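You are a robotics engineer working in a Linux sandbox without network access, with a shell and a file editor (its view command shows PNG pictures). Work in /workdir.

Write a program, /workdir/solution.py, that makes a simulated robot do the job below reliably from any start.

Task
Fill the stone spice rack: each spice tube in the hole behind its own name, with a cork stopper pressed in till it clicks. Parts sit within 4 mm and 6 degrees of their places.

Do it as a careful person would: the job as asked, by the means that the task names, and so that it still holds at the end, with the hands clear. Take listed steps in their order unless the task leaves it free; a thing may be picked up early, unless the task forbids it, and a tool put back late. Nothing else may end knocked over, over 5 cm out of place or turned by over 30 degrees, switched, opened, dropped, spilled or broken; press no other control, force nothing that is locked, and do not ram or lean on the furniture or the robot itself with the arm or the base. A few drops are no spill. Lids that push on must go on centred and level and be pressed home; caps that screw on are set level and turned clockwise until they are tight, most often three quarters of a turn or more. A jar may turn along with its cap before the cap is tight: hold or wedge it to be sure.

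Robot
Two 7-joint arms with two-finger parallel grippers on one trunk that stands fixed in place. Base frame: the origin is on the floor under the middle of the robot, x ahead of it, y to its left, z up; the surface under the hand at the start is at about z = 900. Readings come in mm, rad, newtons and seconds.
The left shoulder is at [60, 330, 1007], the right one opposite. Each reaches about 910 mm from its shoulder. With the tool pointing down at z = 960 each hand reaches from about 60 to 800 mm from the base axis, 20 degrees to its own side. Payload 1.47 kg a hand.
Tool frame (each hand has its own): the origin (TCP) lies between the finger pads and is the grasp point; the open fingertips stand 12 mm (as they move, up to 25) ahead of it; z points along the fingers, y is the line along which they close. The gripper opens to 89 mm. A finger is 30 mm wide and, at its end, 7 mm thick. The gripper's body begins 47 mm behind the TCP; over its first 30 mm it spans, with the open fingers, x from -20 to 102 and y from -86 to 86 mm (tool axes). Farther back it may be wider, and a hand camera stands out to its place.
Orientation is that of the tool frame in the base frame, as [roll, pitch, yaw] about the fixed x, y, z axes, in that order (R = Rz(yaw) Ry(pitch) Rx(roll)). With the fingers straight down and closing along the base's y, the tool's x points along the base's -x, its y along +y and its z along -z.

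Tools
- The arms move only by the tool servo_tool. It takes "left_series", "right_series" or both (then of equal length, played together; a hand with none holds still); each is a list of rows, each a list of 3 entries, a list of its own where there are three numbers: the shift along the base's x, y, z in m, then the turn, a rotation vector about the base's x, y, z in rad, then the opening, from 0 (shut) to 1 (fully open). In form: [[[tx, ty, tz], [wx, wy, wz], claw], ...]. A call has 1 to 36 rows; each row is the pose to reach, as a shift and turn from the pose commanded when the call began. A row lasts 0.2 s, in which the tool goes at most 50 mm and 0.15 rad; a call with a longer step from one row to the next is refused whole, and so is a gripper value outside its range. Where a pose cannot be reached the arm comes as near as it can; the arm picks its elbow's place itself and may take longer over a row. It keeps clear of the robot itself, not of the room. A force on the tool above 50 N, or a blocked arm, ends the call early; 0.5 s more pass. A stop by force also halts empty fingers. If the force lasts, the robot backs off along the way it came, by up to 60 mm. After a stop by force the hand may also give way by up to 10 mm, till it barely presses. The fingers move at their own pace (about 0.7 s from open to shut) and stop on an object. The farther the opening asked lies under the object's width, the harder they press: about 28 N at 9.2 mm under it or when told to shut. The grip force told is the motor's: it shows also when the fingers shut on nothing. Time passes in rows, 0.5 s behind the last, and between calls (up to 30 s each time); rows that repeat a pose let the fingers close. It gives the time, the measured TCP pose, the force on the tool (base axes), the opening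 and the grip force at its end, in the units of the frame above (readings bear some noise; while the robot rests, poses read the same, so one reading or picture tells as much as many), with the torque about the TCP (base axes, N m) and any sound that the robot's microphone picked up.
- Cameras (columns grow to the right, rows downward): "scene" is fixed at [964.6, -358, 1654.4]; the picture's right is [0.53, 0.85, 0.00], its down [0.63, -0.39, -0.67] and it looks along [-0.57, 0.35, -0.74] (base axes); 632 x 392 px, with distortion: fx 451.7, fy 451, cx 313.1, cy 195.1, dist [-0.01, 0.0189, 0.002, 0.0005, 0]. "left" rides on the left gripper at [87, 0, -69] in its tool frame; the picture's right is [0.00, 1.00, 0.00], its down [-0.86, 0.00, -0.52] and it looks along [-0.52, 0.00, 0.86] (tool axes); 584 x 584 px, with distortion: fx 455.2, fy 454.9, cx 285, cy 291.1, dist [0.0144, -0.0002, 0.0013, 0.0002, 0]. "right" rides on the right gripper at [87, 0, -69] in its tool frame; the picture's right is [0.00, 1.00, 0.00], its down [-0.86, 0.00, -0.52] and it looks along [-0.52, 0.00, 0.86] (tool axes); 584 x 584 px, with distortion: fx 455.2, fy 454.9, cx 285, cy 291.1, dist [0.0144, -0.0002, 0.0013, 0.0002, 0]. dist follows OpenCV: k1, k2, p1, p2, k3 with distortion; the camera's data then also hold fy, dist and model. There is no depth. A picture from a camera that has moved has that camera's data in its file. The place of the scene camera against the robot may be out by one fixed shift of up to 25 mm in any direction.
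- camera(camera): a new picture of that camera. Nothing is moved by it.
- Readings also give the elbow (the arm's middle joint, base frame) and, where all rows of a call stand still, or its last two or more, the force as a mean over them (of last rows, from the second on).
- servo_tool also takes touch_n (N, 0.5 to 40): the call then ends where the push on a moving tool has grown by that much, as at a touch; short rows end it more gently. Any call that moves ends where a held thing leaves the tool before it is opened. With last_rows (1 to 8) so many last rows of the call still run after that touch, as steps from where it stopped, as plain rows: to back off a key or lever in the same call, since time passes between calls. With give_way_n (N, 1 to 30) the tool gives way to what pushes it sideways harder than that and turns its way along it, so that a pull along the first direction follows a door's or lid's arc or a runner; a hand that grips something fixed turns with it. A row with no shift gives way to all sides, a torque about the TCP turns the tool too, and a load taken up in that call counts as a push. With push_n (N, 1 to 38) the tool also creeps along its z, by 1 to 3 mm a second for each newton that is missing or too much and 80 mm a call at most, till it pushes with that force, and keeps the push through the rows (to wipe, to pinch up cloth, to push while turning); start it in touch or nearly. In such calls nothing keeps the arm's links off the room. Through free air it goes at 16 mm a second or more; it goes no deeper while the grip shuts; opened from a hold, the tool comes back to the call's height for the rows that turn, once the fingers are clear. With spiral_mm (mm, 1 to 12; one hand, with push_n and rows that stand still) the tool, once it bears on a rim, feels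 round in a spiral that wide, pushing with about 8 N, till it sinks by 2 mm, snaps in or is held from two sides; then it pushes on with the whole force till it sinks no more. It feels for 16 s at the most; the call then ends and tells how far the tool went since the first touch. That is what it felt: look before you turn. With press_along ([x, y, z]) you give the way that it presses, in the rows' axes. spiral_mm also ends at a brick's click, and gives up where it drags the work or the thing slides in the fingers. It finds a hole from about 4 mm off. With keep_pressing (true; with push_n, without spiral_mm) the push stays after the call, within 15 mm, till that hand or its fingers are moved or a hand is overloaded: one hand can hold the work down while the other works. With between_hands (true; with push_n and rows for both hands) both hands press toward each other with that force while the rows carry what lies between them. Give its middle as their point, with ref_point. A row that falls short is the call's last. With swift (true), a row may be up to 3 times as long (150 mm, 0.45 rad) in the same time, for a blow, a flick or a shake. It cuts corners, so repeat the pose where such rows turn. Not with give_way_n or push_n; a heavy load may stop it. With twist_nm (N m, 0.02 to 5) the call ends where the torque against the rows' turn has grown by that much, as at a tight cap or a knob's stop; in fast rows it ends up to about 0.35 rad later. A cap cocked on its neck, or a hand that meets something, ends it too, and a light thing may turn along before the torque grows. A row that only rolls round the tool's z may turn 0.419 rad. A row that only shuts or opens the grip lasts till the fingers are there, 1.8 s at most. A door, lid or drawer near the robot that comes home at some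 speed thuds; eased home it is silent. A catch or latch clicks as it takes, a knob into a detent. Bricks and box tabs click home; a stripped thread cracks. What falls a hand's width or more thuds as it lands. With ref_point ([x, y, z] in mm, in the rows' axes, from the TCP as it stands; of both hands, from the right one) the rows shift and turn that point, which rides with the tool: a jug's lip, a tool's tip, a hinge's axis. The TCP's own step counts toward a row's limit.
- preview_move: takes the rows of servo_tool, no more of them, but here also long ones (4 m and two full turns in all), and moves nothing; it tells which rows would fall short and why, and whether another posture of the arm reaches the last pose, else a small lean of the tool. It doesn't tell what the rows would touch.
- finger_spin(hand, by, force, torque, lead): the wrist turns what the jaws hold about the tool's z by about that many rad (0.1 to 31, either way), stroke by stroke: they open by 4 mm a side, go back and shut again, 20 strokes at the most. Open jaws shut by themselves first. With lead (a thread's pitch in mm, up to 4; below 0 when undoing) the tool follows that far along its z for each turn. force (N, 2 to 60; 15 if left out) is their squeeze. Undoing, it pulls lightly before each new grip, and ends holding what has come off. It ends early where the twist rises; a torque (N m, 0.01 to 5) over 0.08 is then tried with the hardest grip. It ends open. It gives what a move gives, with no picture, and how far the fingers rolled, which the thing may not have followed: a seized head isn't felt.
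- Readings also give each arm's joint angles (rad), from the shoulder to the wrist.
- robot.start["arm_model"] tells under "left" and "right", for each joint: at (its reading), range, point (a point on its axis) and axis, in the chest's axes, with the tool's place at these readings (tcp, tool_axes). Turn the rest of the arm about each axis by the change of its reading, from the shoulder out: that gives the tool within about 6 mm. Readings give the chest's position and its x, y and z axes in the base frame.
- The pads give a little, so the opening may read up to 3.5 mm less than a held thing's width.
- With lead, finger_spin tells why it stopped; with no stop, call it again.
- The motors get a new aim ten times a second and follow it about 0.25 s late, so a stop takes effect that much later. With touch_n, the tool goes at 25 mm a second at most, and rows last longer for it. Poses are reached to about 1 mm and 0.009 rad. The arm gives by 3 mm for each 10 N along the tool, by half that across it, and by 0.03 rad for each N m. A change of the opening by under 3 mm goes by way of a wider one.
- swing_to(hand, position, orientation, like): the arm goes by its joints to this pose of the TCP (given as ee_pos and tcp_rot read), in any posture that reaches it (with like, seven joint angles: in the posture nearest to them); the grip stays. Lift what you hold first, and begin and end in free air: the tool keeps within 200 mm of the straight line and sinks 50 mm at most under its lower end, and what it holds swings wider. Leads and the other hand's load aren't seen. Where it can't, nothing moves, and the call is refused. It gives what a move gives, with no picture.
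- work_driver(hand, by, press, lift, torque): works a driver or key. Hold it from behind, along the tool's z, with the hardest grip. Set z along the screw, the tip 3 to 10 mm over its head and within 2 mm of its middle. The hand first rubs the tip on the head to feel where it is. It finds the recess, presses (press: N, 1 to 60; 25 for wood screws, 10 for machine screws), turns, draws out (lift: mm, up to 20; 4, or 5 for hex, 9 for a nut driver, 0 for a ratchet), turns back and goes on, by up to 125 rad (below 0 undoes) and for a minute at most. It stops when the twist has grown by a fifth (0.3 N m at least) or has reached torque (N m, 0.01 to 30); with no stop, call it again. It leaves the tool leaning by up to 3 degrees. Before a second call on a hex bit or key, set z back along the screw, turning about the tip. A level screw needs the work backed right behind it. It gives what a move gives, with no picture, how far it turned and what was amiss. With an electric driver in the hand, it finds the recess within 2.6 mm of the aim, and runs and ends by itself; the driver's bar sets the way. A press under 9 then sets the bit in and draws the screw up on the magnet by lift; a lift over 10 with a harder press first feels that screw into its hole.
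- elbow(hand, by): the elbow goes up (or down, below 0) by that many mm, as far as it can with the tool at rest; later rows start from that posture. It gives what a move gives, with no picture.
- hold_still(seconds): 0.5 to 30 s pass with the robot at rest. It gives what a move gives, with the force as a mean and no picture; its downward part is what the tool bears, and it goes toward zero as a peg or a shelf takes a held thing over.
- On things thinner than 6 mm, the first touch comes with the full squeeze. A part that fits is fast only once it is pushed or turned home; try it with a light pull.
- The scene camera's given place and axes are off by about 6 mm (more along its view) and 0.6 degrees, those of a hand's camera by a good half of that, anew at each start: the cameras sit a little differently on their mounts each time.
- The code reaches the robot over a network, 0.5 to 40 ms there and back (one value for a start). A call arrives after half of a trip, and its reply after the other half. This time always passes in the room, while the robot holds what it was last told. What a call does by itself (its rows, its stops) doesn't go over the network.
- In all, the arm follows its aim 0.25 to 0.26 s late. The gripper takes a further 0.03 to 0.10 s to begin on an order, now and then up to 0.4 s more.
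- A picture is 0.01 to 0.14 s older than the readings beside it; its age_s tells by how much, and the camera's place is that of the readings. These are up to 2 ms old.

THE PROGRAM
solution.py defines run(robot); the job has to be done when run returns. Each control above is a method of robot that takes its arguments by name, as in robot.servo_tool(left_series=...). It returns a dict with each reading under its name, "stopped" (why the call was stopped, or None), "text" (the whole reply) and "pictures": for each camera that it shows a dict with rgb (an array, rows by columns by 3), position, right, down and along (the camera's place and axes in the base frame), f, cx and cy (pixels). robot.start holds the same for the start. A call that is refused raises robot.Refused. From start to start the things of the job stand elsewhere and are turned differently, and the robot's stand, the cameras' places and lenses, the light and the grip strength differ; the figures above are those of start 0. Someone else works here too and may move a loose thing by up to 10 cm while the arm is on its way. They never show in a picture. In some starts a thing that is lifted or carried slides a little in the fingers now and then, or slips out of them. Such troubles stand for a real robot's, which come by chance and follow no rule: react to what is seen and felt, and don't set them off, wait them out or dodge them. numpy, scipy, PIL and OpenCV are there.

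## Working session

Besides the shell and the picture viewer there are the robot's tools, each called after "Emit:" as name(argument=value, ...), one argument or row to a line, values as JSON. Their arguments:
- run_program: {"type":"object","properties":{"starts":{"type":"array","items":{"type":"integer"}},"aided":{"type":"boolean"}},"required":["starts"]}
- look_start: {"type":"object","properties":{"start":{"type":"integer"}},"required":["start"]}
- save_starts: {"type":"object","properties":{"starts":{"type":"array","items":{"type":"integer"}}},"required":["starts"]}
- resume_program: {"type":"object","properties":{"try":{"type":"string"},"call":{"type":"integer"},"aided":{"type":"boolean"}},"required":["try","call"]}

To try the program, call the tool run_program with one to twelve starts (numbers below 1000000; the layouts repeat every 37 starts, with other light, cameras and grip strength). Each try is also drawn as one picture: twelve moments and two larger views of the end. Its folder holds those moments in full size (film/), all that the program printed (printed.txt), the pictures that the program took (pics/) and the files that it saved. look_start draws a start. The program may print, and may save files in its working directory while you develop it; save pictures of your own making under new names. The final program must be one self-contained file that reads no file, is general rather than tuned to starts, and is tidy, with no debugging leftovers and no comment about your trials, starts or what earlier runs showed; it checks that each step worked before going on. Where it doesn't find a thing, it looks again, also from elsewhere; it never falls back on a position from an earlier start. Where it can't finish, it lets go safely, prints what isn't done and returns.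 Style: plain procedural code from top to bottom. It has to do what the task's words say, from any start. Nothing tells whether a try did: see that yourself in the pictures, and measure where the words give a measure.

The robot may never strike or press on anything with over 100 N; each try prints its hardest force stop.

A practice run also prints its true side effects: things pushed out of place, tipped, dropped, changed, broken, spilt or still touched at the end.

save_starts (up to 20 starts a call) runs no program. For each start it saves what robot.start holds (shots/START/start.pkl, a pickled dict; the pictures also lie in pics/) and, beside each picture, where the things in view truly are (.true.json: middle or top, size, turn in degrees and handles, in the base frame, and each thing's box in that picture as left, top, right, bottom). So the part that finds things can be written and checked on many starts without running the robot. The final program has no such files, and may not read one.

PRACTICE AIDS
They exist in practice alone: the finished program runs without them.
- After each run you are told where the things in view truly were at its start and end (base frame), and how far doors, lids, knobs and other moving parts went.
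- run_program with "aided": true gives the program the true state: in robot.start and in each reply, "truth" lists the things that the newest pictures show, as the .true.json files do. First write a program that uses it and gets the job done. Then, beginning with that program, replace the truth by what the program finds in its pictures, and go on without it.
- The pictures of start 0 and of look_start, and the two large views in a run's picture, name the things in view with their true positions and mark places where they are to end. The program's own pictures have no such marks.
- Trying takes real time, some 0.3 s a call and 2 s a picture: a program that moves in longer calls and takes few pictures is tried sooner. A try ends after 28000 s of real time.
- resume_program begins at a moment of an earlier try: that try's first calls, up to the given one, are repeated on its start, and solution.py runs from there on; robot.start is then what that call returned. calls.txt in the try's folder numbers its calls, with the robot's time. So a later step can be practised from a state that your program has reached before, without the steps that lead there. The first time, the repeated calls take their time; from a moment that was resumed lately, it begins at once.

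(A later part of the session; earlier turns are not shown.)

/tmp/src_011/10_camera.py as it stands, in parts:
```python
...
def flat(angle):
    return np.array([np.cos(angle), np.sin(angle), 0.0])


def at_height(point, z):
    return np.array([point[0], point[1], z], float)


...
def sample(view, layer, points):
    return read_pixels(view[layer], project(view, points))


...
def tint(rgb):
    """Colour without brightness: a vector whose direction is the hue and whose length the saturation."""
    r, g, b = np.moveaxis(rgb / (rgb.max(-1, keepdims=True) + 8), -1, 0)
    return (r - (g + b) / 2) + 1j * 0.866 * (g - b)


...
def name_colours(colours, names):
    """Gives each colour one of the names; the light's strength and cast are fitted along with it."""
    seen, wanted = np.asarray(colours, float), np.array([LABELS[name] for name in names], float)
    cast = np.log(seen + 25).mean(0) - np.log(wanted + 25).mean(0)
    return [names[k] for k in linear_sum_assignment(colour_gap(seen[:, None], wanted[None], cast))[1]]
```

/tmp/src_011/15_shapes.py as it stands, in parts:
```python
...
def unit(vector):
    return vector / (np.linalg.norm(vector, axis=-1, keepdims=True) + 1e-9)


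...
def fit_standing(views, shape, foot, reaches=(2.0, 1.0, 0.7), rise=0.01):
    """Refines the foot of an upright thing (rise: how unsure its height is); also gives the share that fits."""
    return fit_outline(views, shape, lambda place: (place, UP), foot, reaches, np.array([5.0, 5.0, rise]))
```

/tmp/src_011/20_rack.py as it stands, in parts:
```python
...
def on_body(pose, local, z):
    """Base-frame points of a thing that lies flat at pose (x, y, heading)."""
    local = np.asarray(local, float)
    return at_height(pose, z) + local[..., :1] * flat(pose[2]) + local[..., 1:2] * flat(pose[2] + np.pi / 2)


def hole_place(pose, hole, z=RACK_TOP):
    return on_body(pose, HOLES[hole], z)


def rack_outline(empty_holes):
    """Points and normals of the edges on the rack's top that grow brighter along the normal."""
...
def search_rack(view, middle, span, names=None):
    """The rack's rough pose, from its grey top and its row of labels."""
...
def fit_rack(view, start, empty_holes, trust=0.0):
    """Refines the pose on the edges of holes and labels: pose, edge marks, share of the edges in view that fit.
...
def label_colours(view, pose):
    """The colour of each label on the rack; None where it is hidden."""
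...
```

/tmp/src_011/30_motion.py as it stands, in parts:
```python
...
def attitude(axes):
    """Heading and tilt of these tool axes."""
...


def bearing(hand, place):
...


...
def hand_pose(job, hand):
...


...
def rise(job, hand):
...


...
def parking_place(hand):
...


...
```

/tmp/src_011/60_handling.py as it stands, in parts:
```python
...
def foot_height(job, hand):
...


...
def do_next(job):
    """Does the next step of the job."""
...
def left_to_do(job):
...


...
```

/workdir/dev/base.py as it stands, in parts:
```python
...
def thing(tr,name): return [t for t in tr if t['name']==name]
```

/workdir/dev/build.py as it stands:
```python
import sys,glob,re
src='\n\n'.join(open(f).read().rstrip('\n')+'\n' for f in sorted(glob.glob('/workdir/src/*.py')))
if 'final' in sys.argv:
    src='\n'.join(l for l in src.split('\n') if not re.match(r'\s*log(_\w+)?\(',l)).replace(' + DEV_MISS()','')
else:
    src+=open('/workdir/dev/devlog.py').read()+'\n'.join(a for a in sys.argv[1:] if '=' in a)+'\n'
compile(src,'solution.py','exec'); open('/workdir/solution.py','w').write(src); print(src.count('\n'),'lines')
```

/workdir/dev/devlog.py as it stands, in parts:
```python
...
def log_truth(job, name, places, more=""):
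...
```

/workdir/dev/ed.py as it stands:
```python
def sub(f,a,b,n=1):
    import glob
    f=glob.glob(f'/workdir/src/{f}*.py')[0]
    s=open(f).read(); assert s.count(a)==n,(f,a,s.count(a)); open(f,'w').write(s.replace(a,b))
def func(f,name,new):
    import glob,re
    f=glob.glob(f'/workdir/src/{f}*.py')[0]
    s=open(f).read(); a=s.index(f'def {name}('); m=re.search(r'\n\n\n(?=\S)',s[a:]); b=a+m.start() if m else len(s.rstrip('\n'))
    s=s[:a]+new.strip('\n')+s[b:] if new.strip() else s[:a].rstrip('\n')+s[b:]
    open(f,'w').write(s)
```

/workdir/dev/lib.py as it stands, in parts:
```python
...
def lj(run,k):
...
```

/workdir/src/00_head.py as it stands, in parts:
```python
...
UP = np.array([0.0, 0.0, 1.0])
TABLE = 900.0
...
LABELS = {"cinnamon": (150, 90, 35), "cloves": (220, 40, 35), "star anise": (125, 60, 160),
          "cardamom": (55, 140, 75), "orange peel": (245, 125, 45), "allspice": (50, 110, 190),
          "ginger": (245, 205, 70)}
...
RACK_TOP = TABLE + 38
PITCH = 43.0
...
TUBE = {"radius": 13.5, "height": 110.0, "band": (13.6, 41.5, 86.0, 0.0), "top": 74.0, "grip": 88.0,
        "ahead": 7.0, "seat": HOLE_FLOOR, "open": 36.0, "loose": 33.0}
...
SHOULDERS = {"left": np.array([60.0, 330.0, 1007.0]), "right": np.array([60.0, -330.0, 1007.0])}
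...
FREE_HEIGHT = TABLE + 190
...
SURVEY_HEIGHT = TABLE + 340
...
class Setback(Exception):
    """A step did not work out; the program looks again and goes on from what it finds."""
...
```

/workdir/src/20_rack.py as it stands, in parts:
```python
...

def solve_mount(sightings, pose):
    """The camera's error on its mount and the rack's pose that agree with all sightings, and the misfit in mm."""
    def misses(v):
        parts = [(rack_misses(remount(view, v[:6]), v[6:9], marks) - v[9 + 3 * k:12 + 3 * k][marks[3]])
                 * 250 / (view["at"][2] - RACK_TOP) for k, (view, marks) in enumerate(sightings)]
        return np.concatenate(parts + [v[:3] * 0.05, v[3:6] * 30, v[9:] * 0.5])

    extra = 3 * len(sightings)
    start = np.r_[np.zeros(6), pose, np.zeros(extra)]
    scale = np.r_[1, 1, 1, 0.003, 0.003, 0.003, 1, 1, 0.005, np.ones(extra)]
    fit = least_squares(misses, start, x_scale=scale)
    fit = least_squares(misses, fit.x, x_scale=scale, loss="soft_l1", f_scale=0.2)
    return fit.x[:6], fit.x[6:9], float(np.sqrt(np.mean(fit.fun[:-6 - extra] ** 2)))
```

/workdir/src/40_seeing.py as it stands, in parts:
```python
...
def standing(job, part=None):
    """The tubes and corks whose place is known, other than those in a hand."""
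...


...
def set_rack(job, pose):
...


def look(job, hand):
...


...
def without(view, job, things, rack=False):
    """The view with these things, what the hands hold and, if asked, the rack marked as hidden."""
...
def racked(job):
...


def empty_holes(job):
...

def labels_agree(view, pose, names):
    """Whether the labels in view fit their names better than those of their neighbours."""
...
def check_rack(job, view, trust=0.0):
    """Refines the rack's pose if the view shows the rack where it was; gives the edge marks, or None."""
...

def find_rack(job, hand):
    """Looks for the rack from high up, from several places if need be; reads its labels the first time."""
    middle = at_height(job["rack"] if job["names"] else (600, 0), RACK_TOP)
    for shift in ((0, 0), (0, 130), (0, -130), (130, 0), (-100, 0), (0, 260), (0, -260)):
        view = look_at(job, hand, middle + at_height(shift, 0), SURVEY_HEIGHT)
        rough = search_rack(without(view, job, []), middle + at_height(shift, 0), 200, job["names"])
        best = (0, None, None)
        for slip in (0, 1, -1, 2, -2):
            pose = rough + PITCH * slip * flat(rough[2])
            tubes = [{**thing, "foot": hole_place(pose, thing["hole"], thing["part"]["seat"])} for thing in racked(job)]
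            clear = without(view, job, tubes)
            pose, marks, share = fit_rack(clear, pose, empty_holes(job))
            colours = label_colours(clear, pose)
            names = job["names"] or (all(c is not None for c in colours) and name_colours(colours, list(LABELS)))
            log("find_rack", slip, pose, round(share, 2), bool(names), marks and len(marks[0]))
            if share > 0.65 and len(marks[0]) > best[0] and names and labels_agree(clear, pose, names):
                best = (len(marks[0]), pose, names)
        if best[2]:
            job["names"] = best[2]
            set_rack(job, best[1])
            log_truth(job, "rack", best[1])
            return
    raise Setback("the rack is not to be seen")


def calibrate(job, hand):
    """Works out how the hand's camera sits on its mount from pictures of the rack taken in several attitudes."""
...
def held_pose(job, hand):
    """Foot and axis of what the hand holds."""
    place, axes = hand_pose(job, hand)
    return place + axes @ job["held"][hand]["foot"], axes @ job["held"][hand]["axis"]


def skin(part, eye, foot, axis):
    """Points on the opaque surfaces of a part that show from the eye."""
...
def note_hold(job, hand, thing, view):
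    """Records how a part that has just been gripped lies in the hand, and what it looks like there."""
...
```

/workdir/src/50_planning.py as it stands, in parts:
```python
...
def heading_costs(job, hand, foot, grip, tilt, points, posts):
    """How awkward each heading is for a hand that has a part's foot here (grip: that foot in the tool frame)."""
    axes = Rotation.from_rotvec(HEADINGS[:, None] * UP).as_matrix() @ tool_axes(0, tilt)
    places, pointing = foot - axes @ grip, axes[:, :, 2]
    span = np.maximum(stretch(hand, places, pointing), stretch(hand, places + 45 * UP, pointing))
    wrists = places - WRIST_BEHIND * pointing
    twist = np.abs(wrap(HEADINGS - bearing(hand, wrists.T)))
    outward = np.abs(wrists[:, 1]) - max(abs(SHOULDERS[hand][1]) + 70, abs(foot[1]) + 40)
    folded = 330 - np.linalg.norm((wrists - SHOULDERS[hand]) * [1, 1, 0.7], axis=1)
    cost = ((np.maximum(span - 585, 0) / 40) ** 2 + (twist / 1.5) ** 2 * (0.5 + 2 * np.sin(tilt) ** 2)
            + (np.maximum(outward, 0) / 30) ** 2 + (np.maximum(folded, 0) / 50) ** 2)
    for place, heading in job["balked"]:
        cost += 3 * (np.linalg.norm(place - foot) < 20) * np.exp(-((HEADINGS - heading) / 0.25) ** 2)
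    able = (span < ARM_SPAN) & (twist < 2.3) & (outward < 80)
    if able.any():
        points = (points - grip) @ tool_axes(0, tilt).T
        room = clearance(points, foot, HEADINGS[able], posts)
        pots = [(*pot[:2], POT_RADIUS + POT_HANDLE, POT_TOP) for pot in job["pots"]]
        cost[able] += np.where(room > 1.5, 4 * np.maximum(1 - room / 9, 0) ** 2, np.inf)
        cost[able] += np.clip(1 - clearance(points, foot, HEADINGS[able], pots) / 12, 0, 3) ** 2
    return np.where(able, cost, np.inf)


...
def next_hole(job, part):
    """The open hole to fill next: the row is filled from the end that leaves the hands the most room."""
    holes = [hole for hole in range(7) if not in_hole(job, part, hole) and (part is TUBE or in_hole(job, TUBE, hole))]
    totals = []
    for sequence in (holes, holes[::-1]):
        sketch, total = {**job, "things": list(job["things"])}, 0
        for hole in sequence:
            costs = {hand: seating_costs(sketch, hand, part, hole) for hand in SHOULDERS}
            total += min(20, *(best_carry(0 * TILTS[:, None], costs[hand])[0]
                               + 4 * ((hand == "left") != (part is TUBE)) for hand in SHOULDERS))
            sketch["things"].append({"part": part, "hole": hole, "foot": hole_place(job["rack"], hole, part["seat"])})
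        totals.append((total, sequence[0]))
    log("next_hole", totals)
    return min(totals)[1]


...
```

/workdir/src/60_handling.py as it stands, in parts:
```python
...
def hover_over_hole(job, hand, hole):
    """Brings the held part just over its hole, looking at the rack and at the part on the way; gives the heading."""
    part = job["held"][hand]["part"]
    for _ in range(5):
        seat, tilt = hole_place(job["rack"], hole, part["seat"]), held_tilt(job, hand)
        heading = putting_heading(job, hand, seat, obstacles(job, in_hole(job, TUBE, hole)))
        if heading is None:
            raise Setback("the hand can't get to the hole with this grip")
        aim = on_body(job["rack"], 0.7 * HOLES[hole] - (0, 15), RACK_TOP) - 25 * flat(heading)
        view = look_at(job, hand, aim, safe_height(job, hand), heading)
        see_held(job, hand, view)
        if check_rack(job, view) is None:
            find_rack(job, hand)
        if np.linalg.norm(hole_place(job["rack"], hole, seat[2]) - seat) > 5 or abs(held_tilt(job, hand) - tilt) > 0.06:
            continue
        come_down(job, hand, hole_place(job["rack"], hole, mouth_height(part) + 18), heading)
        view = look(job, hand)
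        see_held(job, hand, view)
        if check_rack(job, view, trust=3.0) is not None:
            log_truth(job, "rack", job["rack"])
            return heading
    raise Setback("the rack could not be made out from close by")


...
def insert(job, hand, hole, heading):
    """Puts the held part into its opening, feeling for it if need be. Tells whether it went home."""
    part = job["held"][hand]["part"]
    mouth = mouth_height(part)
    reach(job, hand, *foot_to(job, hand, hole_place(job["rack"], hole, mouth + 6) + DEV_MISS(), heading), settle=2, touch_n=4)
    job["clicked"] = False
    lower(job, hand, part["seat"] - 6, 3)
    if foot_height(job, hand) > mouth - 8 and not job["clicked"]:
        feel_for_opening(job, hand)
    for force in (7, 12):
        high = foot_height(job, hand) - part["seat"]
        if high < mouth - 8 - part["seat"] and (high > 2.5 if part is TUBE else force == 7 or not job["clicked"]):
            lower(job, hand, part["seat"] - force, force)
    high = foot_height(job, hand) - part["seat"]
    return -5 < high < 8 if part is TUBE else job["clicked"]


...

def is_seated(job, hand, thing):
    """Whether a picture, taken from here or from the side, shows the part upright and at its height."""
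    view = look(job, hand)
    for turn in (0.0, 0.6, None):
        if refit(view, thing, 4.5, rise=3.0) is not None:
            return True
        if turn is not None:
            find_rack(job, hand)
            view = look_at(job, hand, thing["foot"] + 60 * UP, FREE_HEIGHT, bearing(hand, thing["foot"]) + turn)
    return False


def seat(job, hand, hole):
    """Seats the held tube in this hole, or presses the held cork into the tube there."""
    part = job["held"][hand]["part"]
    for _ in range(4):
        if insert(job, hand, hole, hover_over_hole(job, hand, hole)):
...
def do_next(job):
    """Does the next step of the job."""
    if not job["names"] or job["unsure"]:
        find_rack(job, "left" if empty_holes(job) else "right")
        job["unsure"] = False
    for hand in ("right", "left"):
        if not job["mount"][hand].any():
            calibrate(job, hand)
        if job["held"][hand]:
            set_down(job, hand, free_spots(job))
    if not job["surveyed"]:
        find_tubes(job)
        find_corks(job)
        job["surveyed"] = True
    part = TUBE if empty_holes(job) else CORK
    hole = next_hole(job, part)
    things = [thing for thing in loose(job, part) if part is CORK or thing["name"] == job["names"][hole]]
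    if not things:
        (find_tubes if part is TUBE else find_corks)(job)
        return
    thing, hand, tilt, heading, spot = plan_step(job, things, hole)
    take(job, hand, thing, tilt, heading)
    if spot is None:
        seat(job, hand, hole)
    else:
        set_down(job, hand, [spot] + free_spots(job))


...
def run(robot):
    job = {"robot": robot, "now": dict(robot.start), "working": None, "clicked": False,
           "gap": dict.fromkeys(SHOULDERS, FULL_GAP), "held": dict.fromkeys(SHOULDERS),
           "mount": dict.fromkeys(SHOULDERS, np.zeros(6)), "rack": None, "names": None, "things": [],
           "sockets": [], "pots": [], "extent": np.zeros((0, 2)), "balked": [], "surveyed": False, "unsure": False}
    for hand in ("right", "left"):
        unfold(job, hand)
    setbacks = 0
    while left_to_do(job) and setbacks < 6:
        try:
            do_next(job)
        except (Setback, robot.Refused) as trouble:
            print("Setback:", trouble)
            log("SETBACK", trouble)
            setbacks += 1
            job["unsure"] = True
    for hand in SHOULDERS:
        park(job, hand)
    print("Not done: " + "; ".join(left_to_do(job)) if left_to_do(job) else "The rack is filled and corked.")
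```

```bash
cd /workdir && cat > dev/e1.py <<'E'
exec(open('/workdir/dev/ed.py').read())
sub('20','''def solve_mount(''','''def overhang(view, pose):
    """How much the rack's top differs in colour from end to end: much where the pose is out by a hole."""
    points = on_body(pose, [[(x, y) for y in range(0, 33, 4)] for x in np.arange(-3.5, 4) * PITCH], RACK_TOP)
    free, rgb = sample(view, "free", points) > 0.99, sample(view, "rgb", points)
    colours = np.array([tint(np.median(row[seen], 0)) for row, seen in zip(rgb, free) if seen.sum() > 2] or [0])
    return np.abs(colours - np.median(colours.real) - 1j * np.median(colours.imag)).max() + 0.1 * (8 - len(colours))


def solve_mount(''')
func('40','find_rack','''
def find_rack(job, hand):
    """Looks for the rack from high up, from several places if need be; reads its labels the first time."""
    middle = at_height(job["rack"] if job["names"] else (600, 0), RACK_TOP)
    for shift in ((0, 0), (0, 130), (0, -130), (130, 0), (-100, 0), (0, 260), (0, -260)):
        view = look_at(job, hand, middle + at_height(shift, 0), SURVEY_HEIGHT)
        rough = search_rack(without(view, job, []), middle + at_height(shift, 0), 200, job["names"])
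        best = (0, None, None)
        for slip in (0, 1, -1, 2, -2):
            pose = rough + PITCH * slip * flat(rough[2])
            tubes = [{**thing, "foot": hole_place(pose, thing["hole"], thing["part"]["seat"])} for thing in racked(job)]
            clear = without(view, job, tubes)
            pose, marks, share = fit_rack(clear, pose, empty_holes(job))
            colours, names = label_colours(clear, pose), job["names"]
            if not names and all(colour is not None for colour in colours) and overhang(clear, pose) < 0.15:
                names = name_colours(colours, list(LABELS))
            log("find_rack", slip, pose, round(share, 2), bool(names), marks and len(marks[0]), overhang(clear, pose))
            if share > 0.65 and len(marks[0]) > best[0] and names and labels_agree(clear, pose, names):
                best = (len(marks[0]), pose, names)
        if best[2]:
            job["names"] = best[2]
            set_rack(job, best[1])
            log_truth(job, "rack", best[1])
            return
    raise Setback("the rack is not to be seen")
''')
sub('40','''def find_rack(''','''def shows_rack(job, view):
    """Whether enough of the rack's edges lie in the view to tell if it has moved."""
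    points = on_body(job["rack"], rack_outline(empty_holes(job))[0], RACK_TOP)
    return (sample(without(view, job, standing(job, TUBE)), "free", points) > 0.99).sum() > 40


def find_rack(''')
sub('60','''        if check_rack(job, view, trust=3.0) is not None:
''','''        if check_rack(job, view, trust=3.0) is not None or not shows_rack(job, view):
''')
func('60','is_seated','''
def is_seated(job, hand, thing):
    """Whether a look from beside the row shows the part upright in its place."""
    aside = 75 * flat(job["rack"][2] + np.pi / 2)
    aside *= np.sign(aside @ (SHOULDERS[hand] - thing["foot"]) + 1e-9)
    for side in (1, -1, 1):
        view = look_at(job, hand, thing["foot"] + side * aside, FREE_HEIGHT, attitude(hand_pose(job, hand)[1])[0])
        moved = check_rack(job, view) is None
        foot, share = fit_standing([view], thing["part"]["band"], thing["foot"])
        log("is_seated", foot - thing["foot"], round(share, 2))
        if share > 0.45 and np.linalg.norm(foot - thing["foot"]) < 3:
            return True
        if moved:
            find_rack(job, hand)
    return False
''')
sub('60','''    place, axes = hand_pose(job, hand)
    job["held"][hand] = {"thing": thing, "part": part, "foot": (foot - place) @ axes * [1, 0, 1],
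                         "axis": unit(UP @ axes * [1, 0, 1])}
    rise(job, hand)
''','''    note_hold(job, hand, thing, look(job, hand))
    rise(job, hand)
''')
sub('60','''    high = foot_height(job, hand) - part["seat"]
    return -5 < high < 8 if part is TUBE else job["clicked"]''','''    high = foot_height(job, hand) - part["seat"]
    return -4 < high < 8 if part is TUBE else job["clicked"]''')
sub('50','''    for place, heading in job["balked"]:''','''    parked = parking_place("left" if hand == "right" else "right")
    cost += (np.maximum(240 - np.linalg.norm((places - parked)[:, :2], axis=1), 0) / 40) ** 2
    for place, heading in job["balked"]:''')
sub('60','''        job["unsure"] = False
    for hand in''','''    for hand in''')
sub('60','''        job["surveyed"] = True
''','''        job["surveyed"] = True
    elif job["unsure"]:
        (find_tubes if empty_holes(job) else find_corks)(job)
    job["unsure"] = False
''')
sub('60','''    while left_to_do(job) and setbacks < 6:
        try:
            do_next(job)
''','''    while left_to_do(job) and setbacks < 4:
        try:
            placed = len(racked(job))
            do_next(job)
            setbacks *= len(racked(job)) <= placed
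''')
sub('60','''            log("SETBACK", trouble)
''','''            log("SETBACK", trouble)
            log_setback(job, trouble)
''')
open('/workdir/dev/devlog.py','a').write('''
def log_setback(job, trouble):
    if "slipped" not in str(trouble): return
    hand = job["working"]; p = hand_pose(job, hand)[0]
    job["robot"].hold_still(seconds=2)
    for d in ((0, 0), (60, -60)):
        try: look_at(job, hand, at_height(p[:2] + d, TABLE), SURVEY_HEIGHT)
        except Exception as e: log("dev", e)
    for t in _N["truth"]:
        if t["name"].endswith(("tube", "stopper")): log("DROP", p, t["name"], t["centre"], t["yaw"], t["tilt"])
''')
E
python dev/e1.py && python dev/build.py && cat > dev/t12.py <<'E'
exec(open('/workdir/dev/lib.py').read())
job,h,v=lj('011_start15',1)
log=print
look_at=lambda *a,**k:v
find_rack(job,h); print(job['rack'],job['names'])
E
python dev/t12.py
```

```text
1406 lines
find_rack 0 [680.16  87.68   2.93] 0.82 True 338 0.103101835
find_rack 1 [627.31  98.71   2.93] 0.39 False 162 0.30498016
find_rack -1 [721.56  79.09   2.93] 0.86 False 356 0.4080709
find_rack 2 [584.69 107.64   2.93] 0.34 False 140 0.2947241
find_rack -2 [762.43  70.53   2.93] 0.71 False 295 0.41935453
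[680.16  87.68   2.93] ['cinnamon', 'cloves', 'star anise', 'cardamom', 'orange peel', 'allspice', 'ginger']
```

```bash
cd /workdir && cat > dev/e1.py <<'E'
exec(open('/workdir/dev/ed.py').read())
sub('20','.max() + 0.1 * (8 - len(colours))','.max() + 8 - len(colours)')
func('40','find_rack','''
def settle_rack(job, view, rough):
    """Fixes the rack's pose near a rough one, which may be out by whole holes; reads its labels the first time."""
    best = (0, None, None)
    for slip in (0, 1, -1, 2, -2):
        pose = rough + PITCH * slip * flat(rough[2])
        tubes = [{**thing, "foot": hole_place(pose, thing["hole"], thing["part"]["seat"])} for thing in racked(job)]
        clear = without(view, job, tubes)
        pose, marks, share = fit_rack(clear, pose, empty_holes(job))
        colours, names = label_colours(clear, pose), job["names"]
        if not names and all(colour is not None for colour in colours) and overhang(clear, pose) < 0.15:
            names = name_colours(colours, list(LABELS))
        log("find_rack", slip, pose, round(share, 2), bool(names), marks and len(marks[0]), overhang(clear, pose))
        if share > 0.65 and len(marks[0]) > best[0] and names and labels_agree(clear, pose, names):
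            best = (len(marks[0]), pose, names)
    if best[2]:
        job["names"] = best[2]
        set_rack(job, best[1])
        log_truth(job, "rack", best[1])
    return bool(best[2])


def find_rack(job, hand):
    """Looks for the rack from high up, from several places if need be."""
    middle = job["rack"][:2] if job["names"] else np.array([600, 0])
    for shift in ((0, 0), (0, 130), (0, -130), (130, 0), (-100, 0), (0, 260), (0, -260)):
        aim = at_height(middle + shift, RACK_TOP)
        for _ in range(2):
            view = look_at(job, hand, aim, SURVEY_HEIGHT)
            rough = search_rack(without(view, job, []), aim, 200, job["names"])
            if settle_rack(job, view, rough):
                return
            aim = at_height(rough, RACK_TOP) - 60 * flat(bearing(hand, rough))
    raise Setback("the rack is not to be seen")
''')
E
python dev/e1.py && python dev/build.py && rm -rf /tmp/src_012 && cp -r src /tmp/src_012
```

```text
1415 lines
```

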